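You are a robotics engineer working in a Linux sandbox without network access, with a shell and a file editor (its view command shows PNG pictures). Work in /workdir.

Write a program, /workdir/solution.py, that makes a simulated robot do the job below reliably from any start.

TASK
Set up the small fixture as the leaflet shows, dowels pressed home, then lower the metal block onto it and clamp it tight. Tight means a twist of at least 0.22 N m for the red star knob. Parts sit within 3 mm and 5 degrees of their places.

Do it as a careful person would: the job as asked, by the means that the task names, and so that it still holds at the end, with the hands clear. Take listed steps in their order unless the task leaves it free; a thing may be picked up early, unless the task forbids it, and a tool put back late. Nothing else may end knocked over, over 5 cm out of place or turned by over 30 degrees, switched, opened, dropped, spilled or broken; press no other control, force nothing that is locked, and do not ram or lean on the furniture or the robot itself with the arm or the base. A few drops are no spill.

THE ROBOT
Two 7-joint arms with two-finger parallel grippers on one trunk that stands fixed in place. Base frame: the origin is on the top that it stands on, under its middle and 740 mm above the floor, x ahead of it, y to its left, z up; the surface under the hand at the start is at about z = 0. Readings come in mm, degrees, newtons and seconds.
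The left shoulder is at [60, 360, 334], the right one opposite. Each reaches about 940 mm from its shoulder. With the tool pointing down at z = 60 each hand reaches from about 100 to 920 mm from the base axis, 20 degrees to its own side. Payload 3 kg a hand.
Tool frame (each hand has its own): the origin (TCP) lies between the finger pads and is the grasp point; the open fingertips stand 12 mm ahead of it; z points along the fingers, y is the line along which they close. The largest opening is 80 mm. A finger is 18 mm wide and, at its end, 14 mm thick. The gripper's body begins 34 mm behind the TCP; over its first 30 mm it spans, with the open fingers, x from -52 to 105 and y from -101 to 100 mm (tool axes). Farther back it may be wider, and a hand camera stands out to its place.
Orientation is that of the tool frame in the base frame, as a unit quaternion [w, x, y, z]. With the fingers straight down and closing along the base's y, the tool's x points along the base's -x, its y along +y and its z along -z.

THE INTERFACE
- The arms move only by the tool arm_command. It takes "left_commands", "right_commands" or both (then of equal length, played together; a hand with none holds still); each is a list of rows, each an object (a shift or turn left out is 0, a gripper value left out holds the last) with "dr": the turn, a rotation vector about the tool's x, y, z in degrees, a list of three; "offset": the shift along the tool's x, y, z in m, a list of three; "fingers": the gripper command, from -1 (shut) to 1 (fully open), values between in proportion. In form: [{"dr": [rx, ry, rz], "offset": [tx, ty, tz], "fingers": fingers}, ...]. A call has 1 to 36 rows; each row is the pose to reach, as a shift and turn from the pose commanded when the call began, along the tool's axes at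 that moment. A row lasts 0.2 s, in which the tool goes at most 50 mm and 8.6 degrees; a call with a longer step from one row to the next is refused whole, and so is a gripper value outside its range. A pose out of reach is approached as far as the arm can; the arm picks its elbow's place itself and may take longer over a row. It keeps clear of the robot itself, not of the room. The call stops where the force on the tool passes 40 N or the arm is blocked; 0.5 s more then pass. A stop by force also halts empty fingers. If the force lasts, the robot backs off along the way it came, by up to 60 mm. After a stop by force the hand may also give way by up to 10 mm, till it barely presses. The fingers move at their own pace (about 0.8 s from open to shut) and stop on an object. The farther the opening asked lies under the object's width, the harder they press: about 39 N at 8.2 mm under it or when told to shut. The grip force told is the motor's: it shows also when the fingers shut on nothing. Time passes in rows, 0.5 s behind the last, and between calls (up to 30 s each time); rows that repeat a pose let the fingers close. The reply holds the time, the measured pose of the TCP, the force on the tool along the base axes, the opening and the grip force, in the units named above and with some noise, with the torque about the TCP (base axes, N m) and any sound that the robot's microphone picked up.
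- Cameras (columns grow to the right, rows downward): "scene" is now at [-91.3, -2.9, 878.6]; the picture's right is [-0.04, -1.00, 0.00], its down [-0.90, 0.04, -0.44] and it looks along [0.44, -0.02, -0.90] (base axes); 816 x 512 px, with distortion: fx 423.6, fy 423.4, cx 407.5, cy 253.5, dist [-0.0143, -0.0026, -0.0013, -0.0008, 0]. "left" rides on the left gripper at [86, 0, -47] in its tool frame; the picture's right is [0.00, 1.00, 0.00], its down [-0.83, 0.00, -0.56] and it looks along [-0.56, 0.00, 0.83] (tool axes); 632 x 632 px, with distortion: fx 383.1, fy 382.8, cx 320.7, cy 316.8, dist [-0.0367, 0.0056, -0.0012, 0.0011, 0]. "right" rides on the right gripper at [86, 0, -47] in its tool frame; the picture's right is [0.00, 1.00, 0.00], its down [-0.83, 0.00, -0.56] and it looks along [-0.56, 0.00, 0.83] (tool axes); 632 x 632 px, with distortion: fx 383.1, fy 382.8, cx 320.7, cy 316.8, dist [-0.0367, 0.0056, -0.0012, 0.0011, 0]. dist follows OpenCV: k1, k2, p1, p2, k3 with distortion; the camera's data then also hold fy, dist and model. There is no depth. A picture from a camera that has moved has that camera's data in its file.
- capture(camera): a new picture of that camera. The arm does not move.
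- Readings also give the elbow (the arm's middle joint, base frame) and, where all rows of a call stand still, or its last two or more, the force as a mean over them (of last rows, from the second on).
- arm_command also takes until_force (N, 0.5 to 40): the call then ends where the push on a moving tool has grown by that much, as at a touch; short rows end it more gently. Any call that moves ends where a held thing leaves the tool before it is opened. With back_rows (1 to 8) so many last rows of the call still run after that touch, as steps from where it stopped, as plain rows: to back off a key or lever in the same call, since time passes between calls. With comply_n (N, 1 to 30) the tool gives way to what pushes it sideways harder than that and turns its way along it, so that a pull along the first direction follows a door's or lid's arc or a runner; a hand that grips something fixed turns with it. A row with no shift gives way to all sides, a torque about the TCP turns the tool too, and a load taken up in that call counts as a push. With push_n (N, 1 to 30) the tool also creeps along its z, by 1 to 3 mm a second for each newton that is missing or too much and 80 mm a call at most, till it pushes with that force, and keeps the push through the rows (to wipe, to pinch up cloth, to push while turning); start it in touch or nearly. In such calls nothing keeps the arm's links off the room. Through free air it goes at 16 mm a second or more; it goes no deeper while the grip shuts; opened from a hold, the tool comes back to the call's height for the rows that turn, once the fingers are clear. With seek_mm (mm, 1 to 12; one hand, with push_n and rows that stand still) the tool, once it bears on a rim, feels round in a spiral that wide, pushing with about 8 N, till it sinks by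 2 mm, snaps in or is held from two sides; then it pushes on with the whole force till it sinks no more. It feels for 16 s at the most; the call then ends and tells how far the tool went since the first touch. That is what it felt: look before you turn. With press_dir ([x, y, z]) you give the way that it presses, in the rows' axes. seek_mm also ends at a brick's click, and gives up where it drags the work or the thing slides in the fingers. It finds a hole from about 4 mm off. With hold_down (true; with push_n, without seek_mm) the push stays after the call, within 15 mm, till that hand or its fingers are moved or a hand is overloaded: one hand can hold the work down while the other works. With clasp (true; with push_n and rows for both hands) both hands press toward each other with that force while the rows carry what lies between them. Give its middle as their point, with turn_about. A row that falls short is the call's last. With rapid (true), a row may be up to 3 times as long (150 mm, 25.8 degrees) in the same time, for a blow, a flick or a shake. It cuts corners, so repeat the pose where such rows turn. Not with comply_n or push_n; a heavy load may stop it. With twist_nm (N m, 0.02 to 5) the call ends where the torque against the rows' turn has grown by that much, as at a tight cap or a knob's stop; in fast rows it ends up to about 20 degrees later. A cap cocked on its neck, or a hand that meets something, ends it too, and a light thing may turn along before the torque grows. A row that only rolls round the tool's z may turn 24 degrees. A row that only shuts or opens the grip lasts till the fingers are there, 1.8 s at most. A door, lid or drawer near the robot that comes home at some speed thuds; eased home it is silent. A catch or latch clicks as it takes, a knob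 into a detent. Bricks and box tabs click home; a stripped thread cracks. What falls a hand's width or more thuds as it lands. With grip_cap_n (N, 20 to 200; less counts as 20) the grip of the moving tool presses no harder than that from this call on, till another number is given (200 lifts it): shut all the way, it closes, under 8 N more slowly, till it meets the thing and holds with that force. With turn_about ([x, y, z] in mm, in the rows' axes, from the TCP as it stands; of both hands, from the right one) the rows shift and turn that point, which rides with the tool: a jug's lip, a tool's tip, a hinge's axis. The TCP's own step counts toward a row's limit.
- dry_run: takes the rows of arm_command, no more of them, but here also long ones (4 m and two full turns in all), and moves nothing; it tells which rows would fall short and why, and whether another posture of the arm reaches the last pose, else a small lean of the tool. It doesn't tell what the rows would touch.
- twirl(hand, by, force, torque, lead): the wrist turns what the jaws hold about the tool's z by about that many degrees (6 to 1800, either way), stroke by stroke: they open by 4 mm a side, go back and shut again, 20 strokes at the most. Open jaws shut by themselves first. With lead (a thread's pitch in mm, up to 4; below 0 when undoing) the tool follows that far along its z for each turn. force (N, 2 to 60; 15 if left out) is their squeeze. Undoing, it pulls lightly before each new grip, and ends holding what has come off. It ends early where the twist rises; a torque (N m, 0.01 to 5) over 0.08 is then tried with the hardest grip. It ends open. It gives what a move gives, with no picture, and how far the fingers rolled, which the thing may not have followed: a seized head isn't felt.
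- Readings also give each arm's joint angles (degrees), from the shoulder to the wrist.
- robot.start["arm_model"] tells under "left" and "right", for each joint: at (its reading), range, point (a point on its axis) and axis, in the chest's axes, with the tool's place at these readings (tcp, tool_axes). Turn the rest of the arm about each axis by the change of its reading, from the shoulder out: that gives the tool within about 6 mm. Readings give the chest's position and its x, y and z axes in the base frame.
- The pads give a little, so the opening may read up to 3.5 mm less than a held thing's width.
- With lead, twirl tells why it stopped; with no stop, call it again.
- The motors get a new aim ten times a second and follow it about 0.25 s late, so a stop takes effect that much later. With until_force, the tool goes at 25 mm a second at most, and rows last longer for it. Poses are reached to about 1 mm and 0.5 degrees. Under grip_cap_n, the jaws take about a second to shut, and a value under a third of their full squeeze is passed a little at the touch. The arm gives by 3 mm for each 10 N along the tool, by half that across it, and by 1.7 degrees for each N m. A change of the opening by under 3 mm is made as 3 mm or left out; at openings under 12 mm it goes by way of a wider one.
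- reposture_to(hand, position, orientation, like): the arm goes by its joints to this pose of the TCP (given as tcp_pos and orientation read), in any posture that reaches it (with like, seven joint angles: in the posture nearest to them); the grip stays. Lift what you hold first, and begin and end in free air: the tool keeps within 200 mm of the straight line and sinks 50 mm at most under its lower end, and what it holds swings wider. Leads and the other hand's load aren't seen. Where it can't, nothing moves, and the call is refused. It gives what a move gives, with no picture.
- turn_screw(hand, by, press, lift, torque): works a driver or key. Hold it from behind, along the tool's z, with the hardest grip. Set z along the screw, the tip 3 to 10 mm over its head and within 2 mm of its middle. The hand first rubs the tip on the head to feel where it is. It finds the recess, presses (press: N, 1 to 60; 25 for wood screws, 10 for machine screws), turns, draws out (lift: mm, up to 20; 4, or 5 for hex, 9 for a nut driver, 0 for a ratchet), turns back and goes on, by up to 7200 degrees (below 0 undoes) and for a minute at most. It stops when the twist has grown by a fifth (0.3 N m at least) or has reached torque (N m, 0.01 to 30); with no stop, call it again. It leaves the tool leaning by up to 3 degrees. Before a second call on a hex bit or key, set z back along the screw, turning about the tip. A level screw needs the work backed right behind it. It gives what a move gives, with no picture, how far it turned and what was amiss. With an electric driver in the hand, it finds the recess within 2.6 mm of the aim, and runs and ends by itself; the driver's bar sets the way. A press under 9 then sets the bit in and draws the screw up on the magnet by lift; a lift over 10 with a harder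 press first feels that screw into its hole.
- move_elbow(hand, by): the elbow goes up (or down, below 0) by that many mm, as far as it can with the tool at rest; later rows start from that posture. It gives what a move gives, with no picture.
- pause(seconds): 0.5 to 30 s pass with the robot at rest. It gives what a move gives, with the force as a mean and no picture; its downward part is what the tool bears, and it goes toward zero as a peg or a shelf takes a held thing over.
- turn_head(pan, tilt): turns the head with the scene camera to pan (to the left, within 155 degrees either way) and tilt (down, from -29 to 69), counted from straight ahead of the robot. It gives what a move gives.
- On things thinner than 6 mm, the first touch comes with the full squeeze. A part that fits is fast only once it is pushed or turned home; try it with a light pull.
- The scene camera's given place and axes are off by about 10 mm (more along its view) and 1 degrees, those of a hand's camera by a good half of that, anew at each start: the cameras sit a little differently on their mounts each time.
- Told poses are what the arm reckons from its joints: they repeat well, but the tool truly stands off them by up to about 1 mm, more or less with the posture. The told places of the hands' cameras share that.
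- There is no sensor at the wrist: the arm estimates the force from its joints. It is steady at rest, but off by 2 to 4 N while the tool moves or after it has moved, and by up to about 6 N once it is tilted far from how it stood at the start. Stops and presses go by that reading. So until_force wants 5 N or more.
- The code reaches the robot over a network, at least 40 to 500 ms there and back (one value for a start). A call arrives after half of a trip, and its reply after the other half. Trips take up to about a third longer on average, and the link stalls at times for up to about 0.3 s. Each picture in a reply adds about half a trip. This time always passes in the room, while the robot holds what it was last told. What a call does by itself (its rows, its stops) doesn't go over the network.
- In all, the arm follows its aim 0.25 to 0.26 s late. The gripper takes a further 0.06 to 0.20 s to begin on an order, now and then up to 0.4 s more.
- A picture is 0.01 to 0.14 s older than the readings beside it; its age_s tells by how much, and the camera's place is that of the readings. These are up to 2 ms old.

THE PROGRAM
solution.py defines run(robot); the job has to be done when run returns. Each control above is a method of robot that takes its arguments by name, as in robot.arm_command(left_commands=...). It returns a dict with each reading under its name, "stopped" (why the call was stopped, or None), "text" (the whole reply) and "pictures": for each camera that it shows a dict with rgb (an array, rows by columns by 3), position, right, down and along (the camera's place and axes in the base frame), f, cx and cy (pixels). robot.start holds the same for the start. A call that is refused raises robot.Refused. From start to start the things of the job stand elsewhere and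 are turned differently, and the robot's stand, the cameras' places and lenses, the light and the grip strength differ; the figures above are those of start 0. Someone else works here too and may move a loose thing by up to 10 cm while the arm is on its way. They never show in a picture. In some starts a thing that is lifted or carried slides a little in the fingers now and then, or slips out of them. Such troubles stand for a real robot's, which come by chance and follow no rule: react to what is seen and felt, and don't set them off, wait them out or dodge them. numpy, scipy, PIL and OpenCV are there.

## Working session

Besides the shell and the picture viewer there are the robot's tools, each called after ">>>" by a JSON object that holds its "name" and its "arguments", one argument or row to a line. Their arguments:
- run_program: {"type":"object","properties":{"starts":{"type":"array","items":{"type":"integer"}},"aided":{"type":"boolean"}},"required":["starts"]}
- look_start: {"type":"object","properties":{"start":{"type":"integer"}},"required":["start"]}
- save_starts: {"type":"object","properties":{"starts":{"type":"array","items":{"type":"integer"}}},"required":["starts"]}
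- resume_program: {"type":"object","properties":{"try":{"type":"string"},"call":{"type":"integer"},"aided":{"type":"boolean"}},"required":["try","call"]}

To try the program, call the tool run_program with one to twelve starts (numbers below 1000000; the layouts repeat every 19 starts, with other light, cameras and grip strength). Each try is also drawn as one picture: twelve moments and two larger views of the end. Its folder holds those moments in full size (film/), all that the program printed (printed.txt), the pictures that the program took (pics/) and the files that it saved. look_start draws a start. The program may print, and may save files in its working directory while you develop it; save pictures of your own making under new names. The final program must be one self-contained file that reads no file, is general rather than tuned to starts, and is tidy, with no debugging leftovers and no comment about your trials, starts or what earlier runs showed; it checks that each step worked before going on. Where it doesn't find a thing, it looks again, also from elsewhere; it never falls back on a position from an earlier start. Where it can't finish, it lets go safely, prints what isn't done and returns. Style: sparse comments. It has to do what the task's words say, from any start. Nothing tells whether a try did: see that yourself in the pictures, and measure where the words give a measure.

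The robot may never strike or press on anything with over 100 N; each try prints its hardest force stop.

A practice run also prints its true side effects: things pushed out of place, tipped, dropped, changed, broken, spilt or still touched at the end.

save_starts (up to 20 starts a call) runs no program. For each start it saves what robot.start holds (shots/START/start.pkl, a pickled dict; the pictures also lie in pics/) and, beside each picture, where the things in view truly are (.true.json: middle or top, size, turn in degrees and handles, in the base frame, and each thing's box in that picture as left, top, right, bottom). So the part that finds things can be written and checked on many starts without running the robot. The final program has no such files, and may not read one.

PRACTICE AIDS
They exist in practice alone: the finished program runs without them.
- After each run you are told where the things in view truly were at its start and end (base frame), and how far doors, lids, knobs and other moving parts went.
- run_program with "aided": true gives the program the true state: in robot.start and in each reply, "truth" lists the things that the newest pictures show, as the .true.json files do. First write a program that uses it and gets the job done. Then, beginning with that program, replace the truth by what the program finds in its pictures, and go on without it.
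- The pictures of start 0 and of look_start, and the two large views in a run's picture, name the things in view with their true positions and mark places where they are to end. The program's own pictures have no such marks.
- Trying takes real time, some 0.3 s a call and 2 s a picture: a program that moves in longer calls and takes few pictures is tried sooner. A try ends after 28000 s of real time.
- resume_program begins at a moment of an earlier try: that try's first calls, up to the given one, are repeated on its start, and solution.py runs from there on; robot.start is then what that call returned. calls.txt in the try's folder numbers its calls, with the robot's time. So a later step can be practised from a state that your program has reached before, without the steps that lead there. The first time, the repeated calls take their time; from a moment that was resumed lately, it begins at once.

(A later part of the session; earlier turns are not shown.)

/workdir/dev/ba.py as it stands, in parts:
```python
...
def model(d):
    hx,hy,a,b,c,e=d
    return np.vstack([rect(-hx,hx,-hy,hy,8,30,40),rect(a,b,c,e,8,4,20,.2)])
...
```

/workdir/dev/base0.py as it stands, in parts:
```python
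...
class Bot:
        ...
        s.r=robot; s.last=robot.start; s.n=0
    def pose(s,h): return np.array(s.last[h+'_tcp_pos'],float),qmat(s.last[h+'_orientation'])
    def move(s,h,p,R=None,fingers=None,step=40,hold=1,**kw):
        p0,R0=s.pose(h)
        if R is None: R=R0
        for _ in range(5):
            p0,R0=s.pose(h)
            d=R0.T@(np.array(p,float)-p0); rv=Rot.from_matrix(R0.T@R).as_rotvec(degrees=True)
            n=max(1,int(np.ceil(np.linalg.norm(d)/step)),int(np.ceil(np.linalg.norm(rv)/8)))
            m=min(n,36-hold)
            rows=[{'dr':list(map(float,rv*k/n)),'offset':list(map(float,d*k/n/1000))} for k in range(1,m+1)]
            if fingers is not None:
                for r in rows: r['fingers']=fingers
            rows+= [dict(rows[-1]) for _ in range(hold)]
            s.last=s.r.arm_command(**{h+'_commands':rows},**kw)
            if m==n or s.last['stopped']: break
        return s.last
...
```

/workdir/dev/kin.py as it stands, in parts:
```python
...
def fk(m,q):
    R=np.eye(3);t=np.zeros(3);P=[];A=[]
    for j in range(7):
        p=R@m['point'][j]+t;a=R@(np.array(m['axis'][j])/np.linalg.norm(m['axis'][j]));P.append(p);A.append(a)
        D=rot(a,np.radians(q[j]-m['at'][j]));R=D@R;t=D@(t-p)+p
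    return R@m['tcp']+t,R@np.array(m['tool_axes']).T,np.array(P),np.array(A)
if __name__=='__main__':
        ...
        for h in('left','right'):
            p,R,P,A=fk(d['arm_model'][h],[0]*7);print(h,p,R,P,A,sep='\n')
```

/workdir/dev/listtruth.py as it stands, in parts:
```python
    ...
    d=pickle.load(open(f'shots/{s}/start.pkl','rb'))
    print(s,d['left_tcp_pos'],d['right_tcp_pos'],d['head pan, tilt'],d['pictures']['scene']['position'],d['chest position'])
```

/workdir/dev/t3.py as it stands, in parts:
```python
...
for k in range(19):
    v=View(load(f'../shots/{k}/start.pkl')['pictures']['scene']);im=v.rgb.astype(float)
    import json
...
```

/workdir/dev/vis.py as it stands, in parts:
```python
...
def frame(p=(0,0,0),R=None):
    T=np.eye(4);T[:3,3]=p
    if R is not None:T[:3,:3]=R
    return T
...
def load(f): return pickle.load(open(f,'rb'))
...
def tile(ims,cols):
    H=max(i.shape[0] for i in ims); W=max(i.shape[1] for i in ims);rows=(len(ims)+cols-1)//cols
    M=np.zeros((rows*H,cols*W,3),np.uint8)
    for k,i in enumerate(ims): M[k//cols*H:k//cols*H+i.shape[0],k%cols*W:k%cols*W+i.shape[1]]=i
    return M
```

```bash
mkdir -p /workdir/src; cd /workdir/src; cat > 1_geometry.py <<'E'
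"""Sets up the small fixture as its leaflet shows and clamps the metal block on it.

Lengths are in mm and angles in degrees. A pose is a 4 x 4 matrix in the base frame.
The fixture's frame lies on the table under the pallet's middle, with x toward the stud.
"""
import itertools

import cv2
import numpy as np
from numpy.linalg import inv, norm
from scipy.spatial.transform import Rotation


class Trouble(Exception):
    """A step did not work."""


# ---------------------------------------------------------------- poses

def pose(at=(0, 0, 0), yaw=0, pitch=0, roll=0):
    T = np.eye(4)
    T[:3, :3] = Rotation.from_euler("ZYX", [yaw, pitch, roll], degrees=True).as_matrix()
    T[:3, 3] = at
    return T


def tool(at, yaw, pitch=0):
    """The tool pointing down; a positive pitch raises the side with the camera."""
    return pose(at, yaw, 180 + pitch)


def twist(v):
    T = np.eye(4)
    T[:3, :3] = cv2.Rodrigues(np.radians(np.asarray(v[3:6], float)))[0]
    T[:3, 3] = v[:3]
    return T


def untwist(T):
    return np.r_[T[:3, 3], Rotation.from_matrix(T[:3, :3]).as_rotvec(degrees=True)]


def shifted(T, by):
    T = T.copy()
    T[:3, 3] += by
    return T


def raised(T, height):
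    return shifted(T, (0, 0, height))


def apply(T, points):
    return np.asarray(points, float) @ T[:3, :3].T + T[:3, 3]


def heading(T):
    """The turn about the vertical, told by the y axis."""
    return np.degrees(np.arctan2(-T[0, 1], T[1, 1]))


def wrap(angle, period=360):
    return (angle + period / 2) % period - period / 2


def angle_between(a, b):
    return np.degrees(np.arccos(np.clip(a @ b / norm(a) / norm(b), -1, 1)))


# ---------------------------------------------------------------- shapes

def line(a, b, n, trim=0.06):
    """Samples of an edge: rows of point and direction."""
    a, b = np.array(a, float), np.array(b, float)
    t = np.linspace(trim, 1 - trim, n)[:, None]
    return np.c_[a + (b - a) * t, np.tile((b - a) / norm(b - a), (n, 1))]


def polygon(corners, step, trim=0.06):
    corners = np.array(corners, float)
    return np.vstack([line(a, b, max(2, int(norm(b - a) / step)), trim)
                      for a, b in zip(corners, np.roll(corners, -1, 0))])


def rectangle(x0, x1, y0, y1, z, step, trim=0.06):
    return polygon([(x0, y0, z), (x1, y0, z), (x1, y1, z), (x0, y1, z)], step, trim)


def circle(x, y, z, r, n=16):
    a = np.arange(n) * 2 * np.pi / n
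    c, s = np.cos(a), np.sin(a)
    return np.c_[x + r * c, y + r * s, np.full(n, z), -s, c, np.zeros(n)]


def corners(half):
    return np.array(list(itertools.product((-1, 1), repeat=3))) * half


def chamfered(half, by):
    return np.vstack([corners(np.array(half) - by * (1 - np.eye(3)[k])) for k in range(3)])


def turned(*rings):
    return np.vstack([circle(0, 0, z, r, 32)[:, :3] for z, r in rings])


def box(x0, x1, y0, y1, z0, z1):
    return pose(((x0 + x1) / 2, (y0 + y1) / 2, (z0 + z1) / 2)), np.abs([x1 - x0, y1 - y0, z1 - z0]) / 2


def post(x, y, r, z0, z1):
    return box(x - r, x + r, y - r, y + r, z0, z1)


def placed(T, boxes):
    return [(T @ B, half) for B, half in boxes]


def skin(boxes, step):
    """Points that cover the faces of boxes."""
    found = []
    for B, half in boxes:
        grid = np.stack(np.meshgrid(*[np.linspace(-h, h, int(2 * h / step) + 2) for h in half]), -1).reshape(-1, 3)
        found.append(apply(B, grid[(np.abs(grid) > half - 1e-6).any(1)]))
    return np.vstack(found)


def distance(points, boxes):
    """How far the nearest of the points is from the boxes; below zero inside."""
    least = np.inf
    if len(points):
        for B, half in boxes:
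            out = np.abs((points - B[:3, 3]) @ B[:3, :3]) - half
            least = min(least, (norm(np.maximum(out, 0), axis=1) + np.minimum(out.max(1), 0)).min())
    return least


def hidden(eye, points, boxes, grow):
    """Which points lie behind one of the boxes, seen from the eye."""
    behind = np.zeros(len(points), bool)
    for B, half in boxes:
        start = (eye - B[:3, 3]) @ B[:3, :3]
        if (np.abs(start) < half + grow).all():
            continue
        way = (points - eye) @ B[:3, :3] + 1e-9
        a, b = (-half - grow - start) / way, (half + grow - start) / way
        enter, leave = np.minimum(a, b).max(1), np.maximum(a, b).min(1)
        behind |= (enter < leave) & (enter < 1) & (leave > 0)
    return behind


class Shape:
    """Boxes for collisions, a convex hull for the outline, and marks on faces that look along z."""

    def __init__(self, boxes, hull=None, marks=(), step=5):
        self.boxes, self.hull = boxes, hull
        self.marks = np.vstack([np.zeros((0, 6)), *marks])
        self.half = boxes[0][1]
        self.points = skin(boxes, step)


def solid(half):
    return [(np.eye(4), np.array(half, float))]


def dowel(r):
    return Shape(solid((r, r, 14)), turned((-14, r - 2), (-9, r), (9, r), (14, r - 2)))


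PINS = ((0, 66), (-16, -66), (16, -66))
POST_TOP, PIN_TOP, PALLET_TOP, BLOCK_TOP, STRAP_TOP, STUD_TOP = 50, 60.5, 68, 126, 138, 158.5
STUD_X, HEEL_X, DOWEL_Y = 62, 92, 33
PLATE_HOLES = [(x, y, 4.3) for x, y in PINS] + [(0, DOWEL_Y, 6.1), (0, -DOWEL_Y, 8.1)]
STRAP_HOLES = [(7, 0, 4.7), (37, 0, 4.3)]
LEAFLET_BOARD = pose((76, 0, 135), pitch=-60)

SHAPES = {
    "fixture": Shape([box(-45, 108, -98, 98, 0, 10), post(STUD_X, 0, 7, 10, 18), post(STUD_X, 0, 4, 18, STUD_TOP),
                      post(HEEL_X, 0, 8, 10, BLOCK_TOP), post(HEEL_X, 0, 4, BLOCK_TOP, 137)]
                     + [post(x, y, 8, 10, POST_TOP) for x, y in PINS]
                     + [post(x, y, 4, POST_TOP, PIN_TOP) for x, y in PINS],
                     marks=[rectangle(-44.9, 108.1, -97.5, 97.9, 9.4, 5), rectangle(-40.1, -28.1, -34.8, 35.2, 9.4, 3, 0.2)]),
    "leaflet": Shape([(LEAFLET_BOARD, np.array([152, 212, 3.0])), box(10, 195, -210, 210, 0, 4)],
                     apply(LEAFLET_BOARD, corners((150, 208, 1))), step=8),
    "holder": Shape(solid((22, 55, 8)), chamfered((22, 55, 8), 1)),
    "plate": Shape(solid((28, 79, 9)), chamfered((28, 79, 9), 0.6), [circle(x, y, 9, r) for x, y, r in PLATE_HOLES]),
    "thin": dowel(6),
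    "thick": dowel(8),
    "block": Shape(solid((28, 52, 29)), chamfered((28, 52, 29), 1.7),
                   [rectangle(-26.3, 26.3, -50.3, 50.3, 29, 4), rectangle(-17.1, 17.1, 21.1, 45.2, 29, 4, 0.25),
                    rectangle(-17.1, 17.1, -45.2, -21.1, 29, 4, 0.25)]),
    "strap": Shape(solid((49, 12, 6)), chamfered((49, 12, 6), 0.6), [circle(x, y, 6, r) for x, y, r in STRAP_HOLES]),
    "knob": Shape(solid((19, 19, 11.5)), None, [circle(0, 0, 11.5, 9.2, 28), circle(0, 0, 11.5, 4.25, 20)]),
}
DOWELS = ("thin", "thick")
SEATS = {
    "plate": pose((0, 0, POST_TOP + 9)),
    "thin": pose((0, DOWEL_Y, PALLET_TOP)),
    "thick": pose((0, -DOWEL_Y, PALLET_TOP)),
    "block": pose((0, 0, PALLET_TOP + 29)),
    "strap": pose((STUD_X - 7, 0, BLOCK_TOP + 6)),
    "knob": pose((STUD_X, 0, STRAP_TOP + 11.5)),
}

PALM = [box(-19, 19, -102, 102, -70, -34), box(-23, 23, -102, 102, -110, -70), box(-53, -19, -17, 17, -82, -44),
        box(72, 110, -15, 15, -82, -47), box(20, 75, -8, 8, -100, -66), box(-45, 45, -100, 100, -155, -106),
        box(-50, 50, -50, 50, -265, -155)]


def finger_boxes(opening):
    y = opening / 2
    return [b for s in (1, -1) for b in (box(-9, 9, s * y, s * (y + 14), -8, 12),
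                                         box(-10.5, 10.5, s * (y + 7), s * (y + 25), -34, -8))]


def lying(name, x, y, yaw):
    """The pose of a loose thing on the table."""
    if name in DOWELS:
        return pose((x, y, SHAPES[name].half[0]), yaw, 90)
    return pose((x, y, 0 if name in ("fixture", "leaflet") else SHAPES[name].half[2]), yaw)


E
cat > 2_camera.py <<'E'
# ---------------------------------------------------------------- pictures

class View:
    """A picture with its camera, whose told pose is corrected by `mount`."""

    def __init__(self, picture, mount=np.eye(4), cover=()):
        u, _, vt = np.linalg.svd(np.array([picture["right"], picture["down"], picture["along"]]).T)
        self.told = pose(picture["position"])
        self.told[:3, :3] = u @ vt
        self.pose = self.told @ mount
        self.focal = np.array([picture["f"], picture.get("fy", picture["f"])])
        self.centre = np.array([picture["cx"], picture["cy"]])
        self.lens = np.array(picture.get("dist", np.zeros(5)), float)
        self.image = cv2.GaussianBlur(picture["rgb"].astype(np.float32), (0, 0), 0.7)
        self.cover = list(cover)

    @property
    def eye(self):
        return self.pose[:3, 3]

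    def project(self, points, camera=None):
        camera = self.pose if camera is None else camera
        c = (np.asarray(points, float) - camera[:3, 3]) @ camera[:3, :3]
        depth = np.maximum(c[..., 2], 1)
        x, y = np.clip(c[..., 0] / depth, -1.6, 1.6), np.clip(c[..., 1] / depth, -1.6, 1.6)
        k1, k2, p1, p2, k3 = self.lens
        r = x * x + y * y
        g = 1 + r * (k1 + r * (k2 + r * k3))
        bent = np.stack([x * g + 2 * p1 * x * y + p2 * (r + 2 * x * x), y * g + p1 * (r + 2 * y * y) + 2 * p2 * x * y], -1)
        return bent * self.focal + self.centre

    def contains(self, uv, border=5):
        height, width = self.image.shape[:2]
        return (uv >= border).all(-1) & (uv[..., 0] < width - border) & (uv[..., 1] < height - border)

    def sample(self, uv, image=None):
        uv = uv.astype(np.float32)
        return cv2.remap(self.image if image is None else image, uv[..., 0], uv[..., 1], cv2.INTER_LINEAR,
                         borderMode=cv2.BORDER_REPLICATE)

    def colours(self, points):
        return self.sample(self.project(points)[None])[0]

    def find_edges(self, points, directions, reach):
        """The best edge within `reach` pixels across each sample: its place, normal and strength."""
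        uv = self.project(points)
        along = self.project(points + 0.1 * directions) - uv
        along /= norm(along, axis=1)[:, None] + 1e-12
        normal = np.c_[-along[:, 1], along[:, 0]]
        steps = np.arange(-reach - 1.5, reach + 1.6, 0.5)
        centres = uv[:, None] + normal[:, None] * steps[:, None]
        profile = np.mean([self.sample(centres + k * along[:, None]) for k in range(-2, 3)], 0)
        slope = norm(profile[:, 2:] - profile[:, :-2], axis=2)
        steps, inner = steps[1:-1], slope[:, 1:-1]
        score = inner * ((inner >= slope[:, :-2]) & (inner > slope[:, 2:])) * np.exp(-0.5 * (steps[1:-1] / reach) ** 2)
        rows, best = np.arange(len(uv)), score.argmax(1) + 1
        before, peak, after = (slope[rows, best + k] for k in (-1, 0, 1))
        offset = steps[best] + np.clip(0.25 * (before - after) / np.minimum(before - 2 * peak + after, -1e-6), -0.3, 0.3)
        return uv + normal * offset[:, None], normal, peak * (score.max(1) > 0)


def visible_edges(view, shape, T, boxes):
    """Edge samples of a shape, in its own frame, that the view can see."""
    eye = apply(inv(T), view.eye)
    parts = [shape.marks[shape.marks[:, 2] < eye[2]]]
    if shape.hull is None:
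        parts[0] = parts[0][~hidden(eye, parts[0][:, :3] + (0, 0, 3), shape.boxes[1:], 1.5)]
    else:
        uv = view.project(apply(T, shape.hull))
        ring = cv2.convexHull(uv.astype(np.float32), returnPoints=False)[:, 0]
        for a, b in zip(ring, np.roll(ring, -1)):
            n = min(40, int(norm(uv[a] - uv[b]) / 4) + 1)
            parts.append(line(shape.hull[a], shape.hull[b], n, 0.5 / n))
    edges = np.vstack(parts)
    points = apply(T, edges[:, :3])
    return edges[view.contains(view.project(points)) & ~hidden(view.eye, points, view.cover + list(boxes), 1.5)]


def solve(misfit, x, spread, scale, rounds=3):
    """Robust least squares for pixel misfits, with x held near zero by its spread."""
    hold = np.diag((0.5 * max(1, scale) / np.asarray(spread, float)) ** 2)
    for _ in range(rounds):
        r = misfit(x)
        J = np.stack([(misfit(x + 0.01 * e) - r) / 0.01 for e in np.eye(len(x))], 1)
        weighted = J.T * (0.2 / (1 + (r / scale) ** 2))
        x = x - np.linalg.solve(weighted @ J + hold, weighted @ r + hold @ x)
    return x


def match(view, shape, T, boxes, reach):
    """Pairs a shape's samples with edges. Gives the samples' count and a misfit function of pose and camera."""
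    edges = visible_edges(view, shape, T, boxes)
    if len(edges) < 8:
        return 0, lambda T, camera=None: np.zeros(0)
    found, normal, strength = view.find_edges(apply(T, edges[:, :3]), edges[:, 3:] @ T[:3, :3].T, reach)
    good = strength > 2.5
    points, found, normal = edges[good, :3], found[good], normal[good]
    return len(edges), lambda T, camera=None: ((view.project(apply(T, points), camera) - found) * normal).sum(1)


def fit(view, shape, T, spread, boxes=(), reaches=(8, 5, 3, 2, 1.5), about=None):
    """Moves a pose, by `spread` in the frame `about`, onto the picture's edges. Gives it and the share that fits."""
    about = pose(T[:3, 3]) if about is None else about
    rest, x = inv(about) @ T, np.zeros(6)
    for reach in reaches:
        count, misfit = match(view, shape, about @ twist(x) @ rest, boxes, reach)
        if not count:
            return T, 0.0
        x = solve(lambda x: misfit(about @ twist(x) @ rest), x, spread, max(0.5, reach / 3))
    T = about @ twist(x) @ rest
    return T, float((np.abs(misfit(T)) < 1).sum() / count)


def calibrate(views, fixture, boxes):
    """The fixture's pose and the camera's true mount from views that were each fitted to the fixture alone."""
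    shape, spread = SHAPES["fixture"], [30, 30, 0.3, 0.15, 0.15, 10, 10, 10, 20, 1.5, 1.5, 1.5]
    pairs = [match(view, shape, own, boxes, 2)[1] for view, own in views]
    x = np.zeros(12)
    for scale in (10, 3, 1, 0.5):
        def misfit(x):
            return np.concatenate([pair(fixture @ twist(x), view.told @ twist(x[6:]))
                                   for pair, (view, _) in zip(pairs, views)])
        x = solve(misfit, x, spread, scale)
    return fixture @ twist(x), twist(x[6:]), float(np.median(np.abs(misfit(x))))


E
cat > 4_arm.py <<'E'
# ---------------------------------------------------------------- arms

CAMERA = pose((86, 0, -47), pitch=-34.2) @ pose(yaw=90)
ROBOT_BOXES = ([post(0, 0, 50, 0, 92), box(-100, 84, -28, 28, 88, 112), box(-50, 18, -18, 18, 112, 400)]
               + [b for y in (360, -360) for b in (box(-100, 80, y - 98, y + 98, 0, 20), post(60, y, 68, 0, 110),
                                                   post(60, y, 58, 110, 240), post(60, y, 90, 240, 420))])


class Chain:
    """The joints of one arm, for many postures at once."""

    def __init__(self, model, chest):
        self.points = np.array(model["point"]) + chest
        self.axes = np.array(model["axis"]) / norm(model["axis"], axis=1)[:, None]
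        self.at = np.array(model["at"])
        self.low, self.high = np.array(model["range"]).T
        self.tip = pose(np.array(model["tcp"]) + chest)
        self.tip[:3, :3] = Rotation.from_matrix(np.array(model["tool_axes"]).T).as_matrix()
        self.shoulder = self.points[1]
        self.hand = np.sign(self.axes[0, 2])

    def forward(self, q):
        R, t = np.tile(np.eye(3), (len(q), 1, 1)), np.zeros((len(q), 3))
        points, axes = [], []
        for j in range(7):
            points.append(R @ self.points[j] + t)
            axes.append(R @ self.axes[j])
            R = R @ Rotation.from_rotvec(np.outer(q[:, j] - self.at[j], self.axes[j]), degrees=True).as_matrix()
            t = points[-1] - R @ self.points[j]
        return R @ self.tip[:3, 3] + t, R @ self.tip[:3, :3], np.stack(points, 1), np.stack(axes, 1)

    def polar(self, T):
        """A tool pose around the shoulder: radius, bearing, and the heading as far as the wrist can wind."""
        x, y = T[:2, 3] - self.shoulder[:2]
        bearing = np.degrees(np.arctan2(y, x))
        middle = bearing - self.hand * (self.low[6] + self.high[6]) / 2
        return np.array([np.hypot(x, y), bearing, middle + wrap(heading(T) - middle)])

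    def solve(self, poses):
        """Plain elbow-up postures for the poses, and how far each stays from its joints' ends (-1: none)."""
        poses = np.array(poses)
        _, bearing, yaw = np.array([self.polar(T) for T in poses]).T
        q = np.tile([0.0, 10, 0, 120, 0, 60, 0], (len(poses), 1))
        q[:, 0], q[:, 6] = self.hand * bearing, self.hand * (bearing - yaw)
        for _ in range(30):
            tip, R, points, axes = self.forward(q)
            turn = Rotation.from_matrix(poses[:, :3, :3] @ R.transpose(0, 2, 1)).as_rotvec()
            error = np.c_[(poses[:, :3, 3] - tip) / 300, turn]
            J = np.concatenate([np.cross(axes, tip[:, None] - points) / 300, axes], 2).transpose(0, 2, 1)
            ease = np.radians(0.3 * (np.clip(q, self.low + 25, self.high - 25) - q))
            ease[:, 2] -= np.radians(0.1 * q[:, 2])
            pull = np.linalg.solve(J @ J.transpose(0, 2, 1) + 1e-3 * np.eye(6), error[..., None] - J @ ease[..., None])
            step = np.degrees((J.transpose(0, 2, 1) @ pull)[..., 0] + ease)
            q = np.clip(q + step / np.maximum(1, np.abs(step).max(1, keepdims=True) / 20), self.low, self.high)
        room = np.minimum(q - self.low, self.high - q).min(1)
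        return q, np.where(norm(error, axis=1) < 0.01, room, -1), points

    def sweep(self, a, b, height):
        """Poses from a to b around the shoulder, all at one height."""
        start, end = self.polar(a), self.polar(b)
        spin = end[2] - start[2]
        tilt = untwist(inv(a) @ pose(yaw=-spin) @ b)[3:]
        n = int(max(norm(b[:2, 3] - a[:2, 3]) / 40, abs(spin) / 15, norm(tilt) / 10)) + 1
        path = []
        for t in np.linspace(0, 1, n + 1):
            radius, bearing, _ = start + (end - start) * t
            T = pose(yaw=spin * t) @ a @ twist(np.r_[0, 0, 0, tilt * t])
            T[:3, 3] = apply(pose((*self.shoulder[:2], height), bearing), (radius, 0, 0))
            path.append(T)
        return path


class Arm:
    """One arm: its latest readings, its camera's mount, and what it holds."""

    def __init__(self, robot, side):
        self.robot, self.side = robot, side
        self.chain = Chain(robot.start["arm_model"][side], np.array(robot.start["chest position"]))
        self.outward = np.sign(self.chain.shoulder[1])
        self.home = tool(apply(pose((*self.chain.shoulder[:2], 400), 35 * self.outward), (450, 0, 0)), 0)
        self.mount, self.fixture = np.eye(4), None
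        self.held, self.grip = None, None
        self.read(robot.start)

    def read(self, reply):
        w, x, y, z = reply[self.side + "_orientation"]
        self.pose = pose(reply[self.side + "_tcp_pos"])
        self.pose[:3, :3] = Rotation.from_quat([x, y, z, w]).as_matrix()
        self.force = np.array(reply[self.side + "_contact_force"])
        self.opening = reply[self.side + "_gripper_width"]
        self.stopped, self.text = reply["stopped"], reply["text"]

    def rows(self, poses):
        steps = [untwist(inv(self.pose) @ T) for T in poses]
        return [{"offset": (v[:3] / 1000).tolist(), "dr": v[3:].tolist()} for v in steps]

    def command(self, rows, **options):
        self.read(self.robot.arm_command(**{self.side + "_commands": rows}, **options))

    def follow(self, path, step=30, turn=7.5, settle=1, **options):
        """Runs through the poses in rows of at most `step` mm. Tells whether nothing stopped it."""
        poses, last = [], self.pose
        for T in path:
            v = untwist(inv(last) @ T)
            n = int(max(norm(v[:3]) / step, norm(v[3:]) / turn)) + 1
            poses += [last @ twist(v * k / n) for k in range(1, n + 1)]
            last = T
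        poses += poses[-1:] * settle
        while poses:
            count = 1
            while count < min(36, len(poses)) and norm(untwist(inv(self.pose) @ poses[count])[3:]) < 150:
                count += 1
            self.command(self.rows(poses[:count]), **options)
            gap = untwist(inv(self.pose) @ poses[count - 1])
            if self.stopped or norm(gap[:3]) > 12 or norm(gap[3:]) > 5:
                return False
            poses = poses[count:]
        return True

    def can_follow(self, path):
        """Asks the robot whether every pose of the path is in reach."""
        if len(path) > 36:
            path = [path[round(k)] for k in np.linspace(0, len(path) - 1, 36)]
        try:
            return "fall short" not in self.robot.dry_run(**{self.side + "_commands": self.rows(path)})["text"]
        except self.robot.Refused:
            return False

    def set_opening(self, opening):
        self.command([{"fingers": float(np.clip(opening / 40 - 1, -1, 1))}] * 2)

    def cover(self):
        return placed(self.pose, PALM[:1] + finger_boxes(self.opening))

    def view(self):
        return View(self.robot.capture(camera=self.side)["pictures"][self.side], self.mount, self.cover())

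    def reposture(self, T):
        q = self.chain.solve([T])[0][0]
        x, y, z, w = Rotation.from_matrix(T[:3, :3]).as_quat().tolist()
        self.read(self.robot.reposture_to(hand=self.side, position=T[:3, 3].tolist(), orientation=[w, x, y, z],
                                          like=q.tolist()))


E
cd ..; cat > dev/t4.py <<'E'
import pickle,glob
exec(''.join(open('src/'+f).read() for f in('1_geometry.py','2_camera.py','4_arm.py')))
np.set_printoptions(suppress=True,precision=2,linewidth=170)
d=pickle.load(open('shots/0/start.pkl','rb'))
class R: start=d
for s in('left','right'):
    a=Arm(R,s); print(CAMERA[:3,:3].T) if s=='left' else 0
    import time;t=time.time()
    q,room,P=a.chain.solve([a.pose,a.home,tool((325,-14,60),-90,30),tool((325,14,60),90,30),tool((325,14,60),90,-20),tool((325,33,80),0,-45),tool((325,33,80),-40,-45),tool((325,33,80),40,-45),tool((325,33,80),180,60),tool((387,0,160),0,0)]);print(np.c_[q,room],time.time()-t)
for run,c in(('005_start0',(325,0)),('005_start2',(325,50))):
  for h in('left','right'):
    for ks in(range(11),(1,3,5,8),(1,3,5),(0,4,5,9)):
        vs=[]
        for k in ks:
            D=pickle.load(open(f'runs/{run}/{h}_{k:02d}.pkl','rb'));R.start={**d,**D['reply']};a=Arm(R,h)
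            v=View(D['pic'],cover=a.cover());T,qual=fit(v,SHAPES['fixture'],pose((*c,0)),[20,20,20,1,1,3],reaches=(20,14,8,5,3,2));vs.append((v,T))
        F,M,mad=calibrate(vs,pose((*c,0)),[]);print(run,h,len(ks),untwist(F),untwist(M),round(mad,2),round(qual,2))
E
python3 dev/t4.py
```

```text
[[ 0.    1.    0.  ]
 [-0.83  0.   -0.56]
 [-0.56  0.    0.83]]
[[  -1.05  -28.62   -0.    145.55   -0.     63.06   -1.05   28.45]
 [ -35.    -19.4     0.    129.23    0.     70.17  -34.99   44.77]
 [  59.72   26.56   -0.3   125.05  -17.68   56.11  -17.05   48.95]
 [  79.94   17.98  -24.67  145.73  108.08   24.87 -209.     -1.  ]
 [  44.94   20.3     9.82  136.52  -22.3    42.33 -196.29   12.71]
 [  49.58   12.3     9.24  150.67 -103.28   40.13  119.     -1.  ]
 [ 104.79   39.9   -44.64  167.36   -1.18  -33.     38.37   -1.  ]
 [ 123.71   31.85  -56.22  143.8   -28.28   36.34  119.     -1.  ]
 [  66.91   16.29    0.33  151.16 -105.3    55.97  -14.03   22.84]
 [  47.78    6.11   -0.    139.96    0.     33.92   47.78   34.04]] 0.022167205810546875
[[  27.51   11.62   -0.    105.38    0.     63.01   27.51   68.62]
 [ -35.    -19.41   -0.    129.22    0.     70.19  -35.     44.78]
 [  79.94   17.94  -24.75  145.79  108.04   24.92 -209.     -1.  ]
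 [  59.68   26.5    -0.3   125.15  -17.71   56.07  -17.05   48.85]
 [  37.05   21.01   23.98  143.08   78.15    2.01 -109.5    30.92]
 [  65.04   17.79   -1.35  141.35  -93.44   39.06  119.     -1.  ]
 [ 131.48   48.09  -59.63  133.15   -0.17   39.94  114.63    4.37]
 [ 107.86   41.09  -43.09  157.3     2.21  -33.     39.7    -1.  ]
 [  72.59   21.53   -1.85  141.31  -98.45   55.2   -19.58   32.69]
 [  47.74    6.05    0.    140.04    0.     33.91   47.74   33.96]] 0.036337852478027344
005_start0 left 11 [324.01  -1.17   0.16  -0.15   0.21  -0.29] [-4.37 -3.62  0.84 -0.52  0.08  0.32] 0.18 1.0
005_start0 left 4 [323.94  -1.     0.19  -0.04   0.06  -0.58] [-3.65 -2.08  0.81 -0.25 -0.06  0.57] 0.2 1.0
005_start0 left 3 [323.9   -0.94   0.14  -0.03  -0.01  -0.71] [-3.91 -1.99  0.9  -0.23 -0.02  0.73] 0.26 1.0
005_start0 left 4 [324.17  -1.51   0.04  -0.1    0.1    0.12] [-5.08 -4.21  1.01 -0.62  0.21 -0.07] 0.23 1.0
005_start0 right 11 [325.48   0.26   0.07  -0.05   0.05  -0.14] [-0.32  1.61 -1.5  -0.24  0.4   0.5 ] 0.19 1.0
005_start0 right 4 [325.41   0.4   -0.05  -0.13   0.04  -0.34] [-0.13  2.13 -1.33 -0.14  0.38  0.67] 0.19 1.0
005_start0 right 3 [325.47   0.29  -0.01  -0.09   0.01  -0.24] [ 0.04  2.03 -1.4  -0.16  0.35  0.53] 0.21 1.0
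005_start0 right 4 [325.52   0.19   0.09  -0.08   0.06  -0.09] [-0.59  2.   -1.48 -0.16  0.44  0.44] 0.24 1.0
005_start2 left 11 [324.76  50.05   0.03  -0.11   0.09   0.66] [  2.33   1.35 -17.34  -0.24   0.27  -0.41] 0.17 1.0
005_start2 left 4 [324.87  49.98  -0.06  -0.04   0.12   0.33] [  2.89   2.99 -17.33   0.03   0.16  -0.1 ] 0.16 0.97
005_start2 left 3 [324.86  50.02  -0.06  -0.02   0.05   0.08] [  2.54   3.27 -17.29   0.07   0.21   0.17] 0.16 1.0
005_start2 left 4 [324.64  50.14   0.16   0.02   0.03   0.4 ] [  3.16   1.97 -17.59  -0.15   0.11  -0.19] 0.17 1.0
005_start2 right 11 [323.49  48.52   0.04  -0.04   0.15   0.22] [ 6.57  3.74  0.33  0.5  -0.2  -0.2 ] 0.17 1.0
005_start2 right 4 [323.46  48.57  -0.07  -0.04   0.11   0.18] [ 6.19  4.28  0.37  0.6  -0.14 -0.15] 0.18 1.0
005_start2 right 3 [323.48  48.47   0.04  -0.02   0.04   0.22] [ 6.49  4.47  0.23  0.64 -0.2  -0.24] 0.18 1.0
005_start2 right 4 [323.55  48.44   0.04  -0.04   0.06   0.48] [ 6.24  3.15  0.3   0.41 -0.12 -0.43] 0.16 1.0
```

```bash
cd /workdir; cat > dev/lib.py <<'E'
import pickle,glob,os,sys,time,json
exec(''.join(open(f).read() for f in sorted(glob.glob('/workdir/src/[1-8]_*.py'))))
np.set_printoptions(suppress=True,precision=2,linewidth=170)
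def load(f): return pickle.load(open(f,'rb'))
def bright(im,gam=.6): return np.clip(255*(np.clip(im[:,:,::-1],0,255)/255.)**gam,0,255).astype(np.uint8)
def tile(ims,cols):
    H=max(i.shape[0] for i in ims); W=max(i.shape[1] for i in ims);rows=(len(ims)+cols-1)//cols
    M=np.zeros((rows*H,cols*W,3),np.uint8)
    for k,i in enumerate(ims): M[k//cols*H:k//cols*H+i.shape[0],k%cols*W:k%cols*W+i.shape[1]]=i
    return M
E
cat > dev/t5.py <<'E'
from lib import *
X=load('dev/ba_005_start0.pkl')
def V(run,n,h): return View(load(f'runs/{run}/{n}.pkl')['pic'],twist(X[h][6:12]))
def rect(v,T,f,us,vs,s):
    U,W=np.meshgrid(np.arange(*us,np.sign(us[1]-us[0])/s),np.arange(*vs,np.sign(vs[1]-vs[0])/s));im=bright(v.sample(v.project(apply(T,f(U,W)))))
    for u in range(-50,51,10):
        cv2.line(im,(int(abs(u-us[0])*s),0),(int(abs(u-us[0])*s),999),(0,0,255) if u==0 else (255,160,0),1) if min(us)<u<max(us) else 0
        cv2.line(im,(0,int(abs(u-vs[0])*s)),(999,int(abs(u-vs[0])*s)),(0,0,255) if u==0 else (255,160,0),1) if min(vs)<u<max(vs) else 0
    return im
ims=[]
for n,f in(('block_34',lambda U,W:np.stack([0*U-28,U,W],-1)),('block_-56',lambda U,W:np.stack([U,0*U+52,W],-1))):
    v=V('004_start0',n,'left');T,q=fit(v,SHAPES['block'],lying('block',272,-207,-56+90+180 if 0 else 34),[10,10,.5,.2,.2,5]);print(untwist(T),q)
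    ims.append(rect(v,T,f,(56,-56),(33,-33),4.5))
v=V('004_start0','knob_a','right');T,q=fit(v,SHAPES['knob'],lying('knob',366,-381,0),[10,10,.5,.2,.2,.1]);print(untwist(T),q)
ims.append(rect(v,T,lambda U,W:np.stack([U,W,0*U+11.5],-1),(-25,25),(25,-25),6))
v=V('004_start0','block_0','left');uv=v.project([[366,-382,12]])[0].astype(int);ims.append(cv2.resize(bright(v.image[uv[1]-35:uv[1]+35,uv[0]-40:uv[0]+40][::-1,::-1]),None,fx=4.3,fy=4.3,interpolation=cv2.INTER_CUBIC))
cv2.imwrite('dev/a.png',tile(ims,2))
E
PYTHONPATH=dev python3 dev/t5.py
```

```text
Traceback (most recent call last):
  File "/workdir/dev/t5.py", line 1, in <module>
    from lib import *
  File "/workdir/dev/lib.py", line 2, in <module>
    exec(''.join(open(f).read() for f in sorted(glob.glob('/workdir/src/[1-8]_*.py'))))
    ~~~~^^^^^^^^^^^^^^^^^^^^^^^^^^^^^^^^^^^^^^^^^^^^^^^^^^^^^^^^^^^^^^^^^^^^^^^^^^^^^^^
  File "<string>", line 8, in <module>
ModuleNotFoundError: No module named 'cv2'
```

View /workdir/dev/a.png

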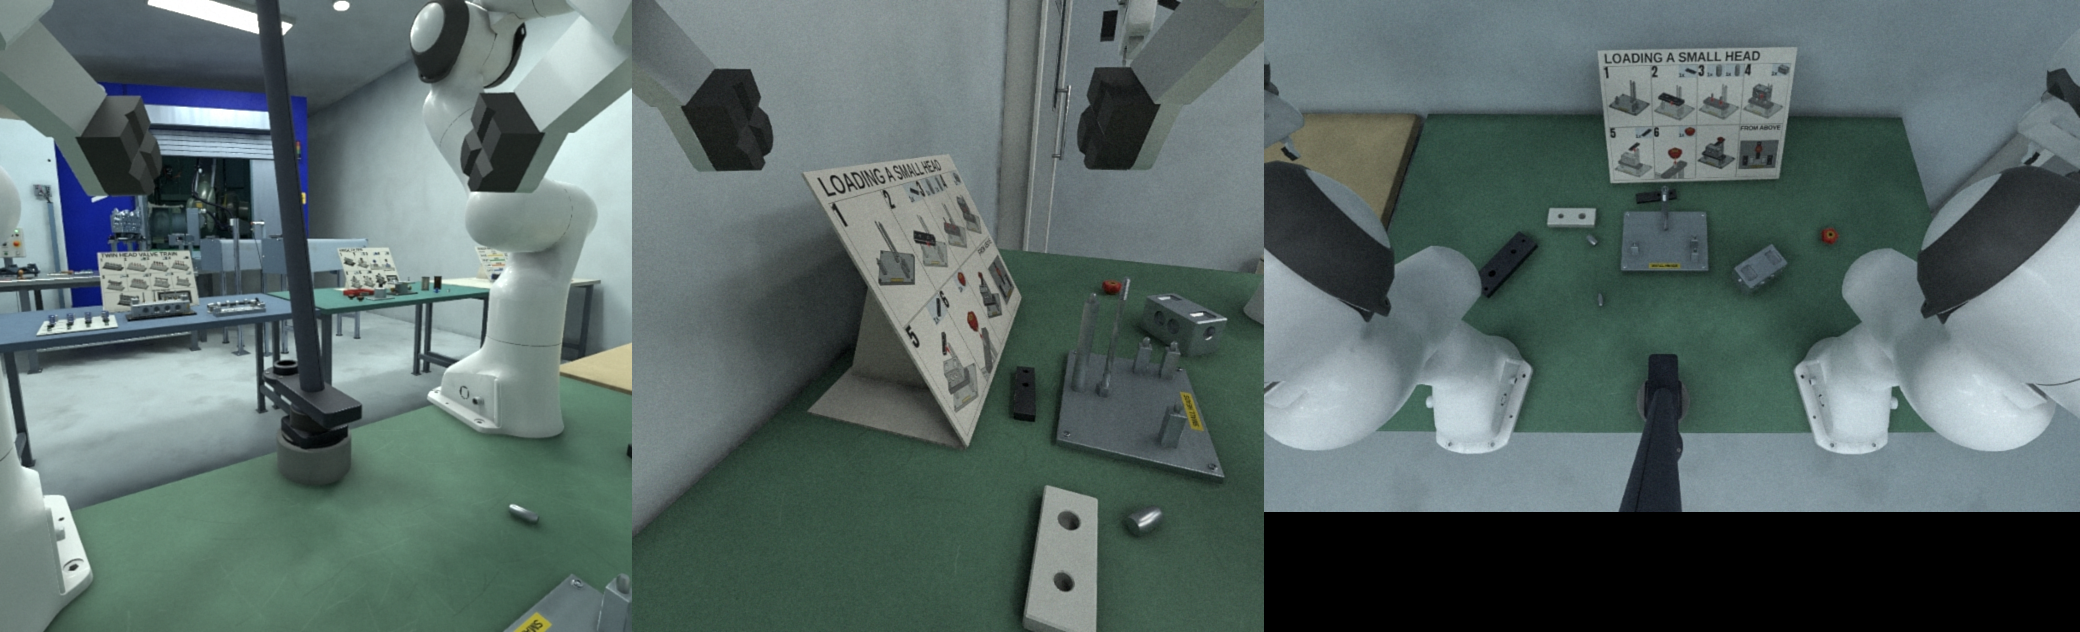

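```bash
cd /workdir; rm -f dev/a.png; python3 dev/t5.py
```

```text
[ 272.4  -206.77   28.53    0.1     0.18   33.66] 0.9417808219178082
[ 272.06 -207.51   28.93    0.08    0.07   33.52] 0.8661971830985915
[ 366.4  -380.75   11.61   -0.      0.02   -0.  ] 1.0
```

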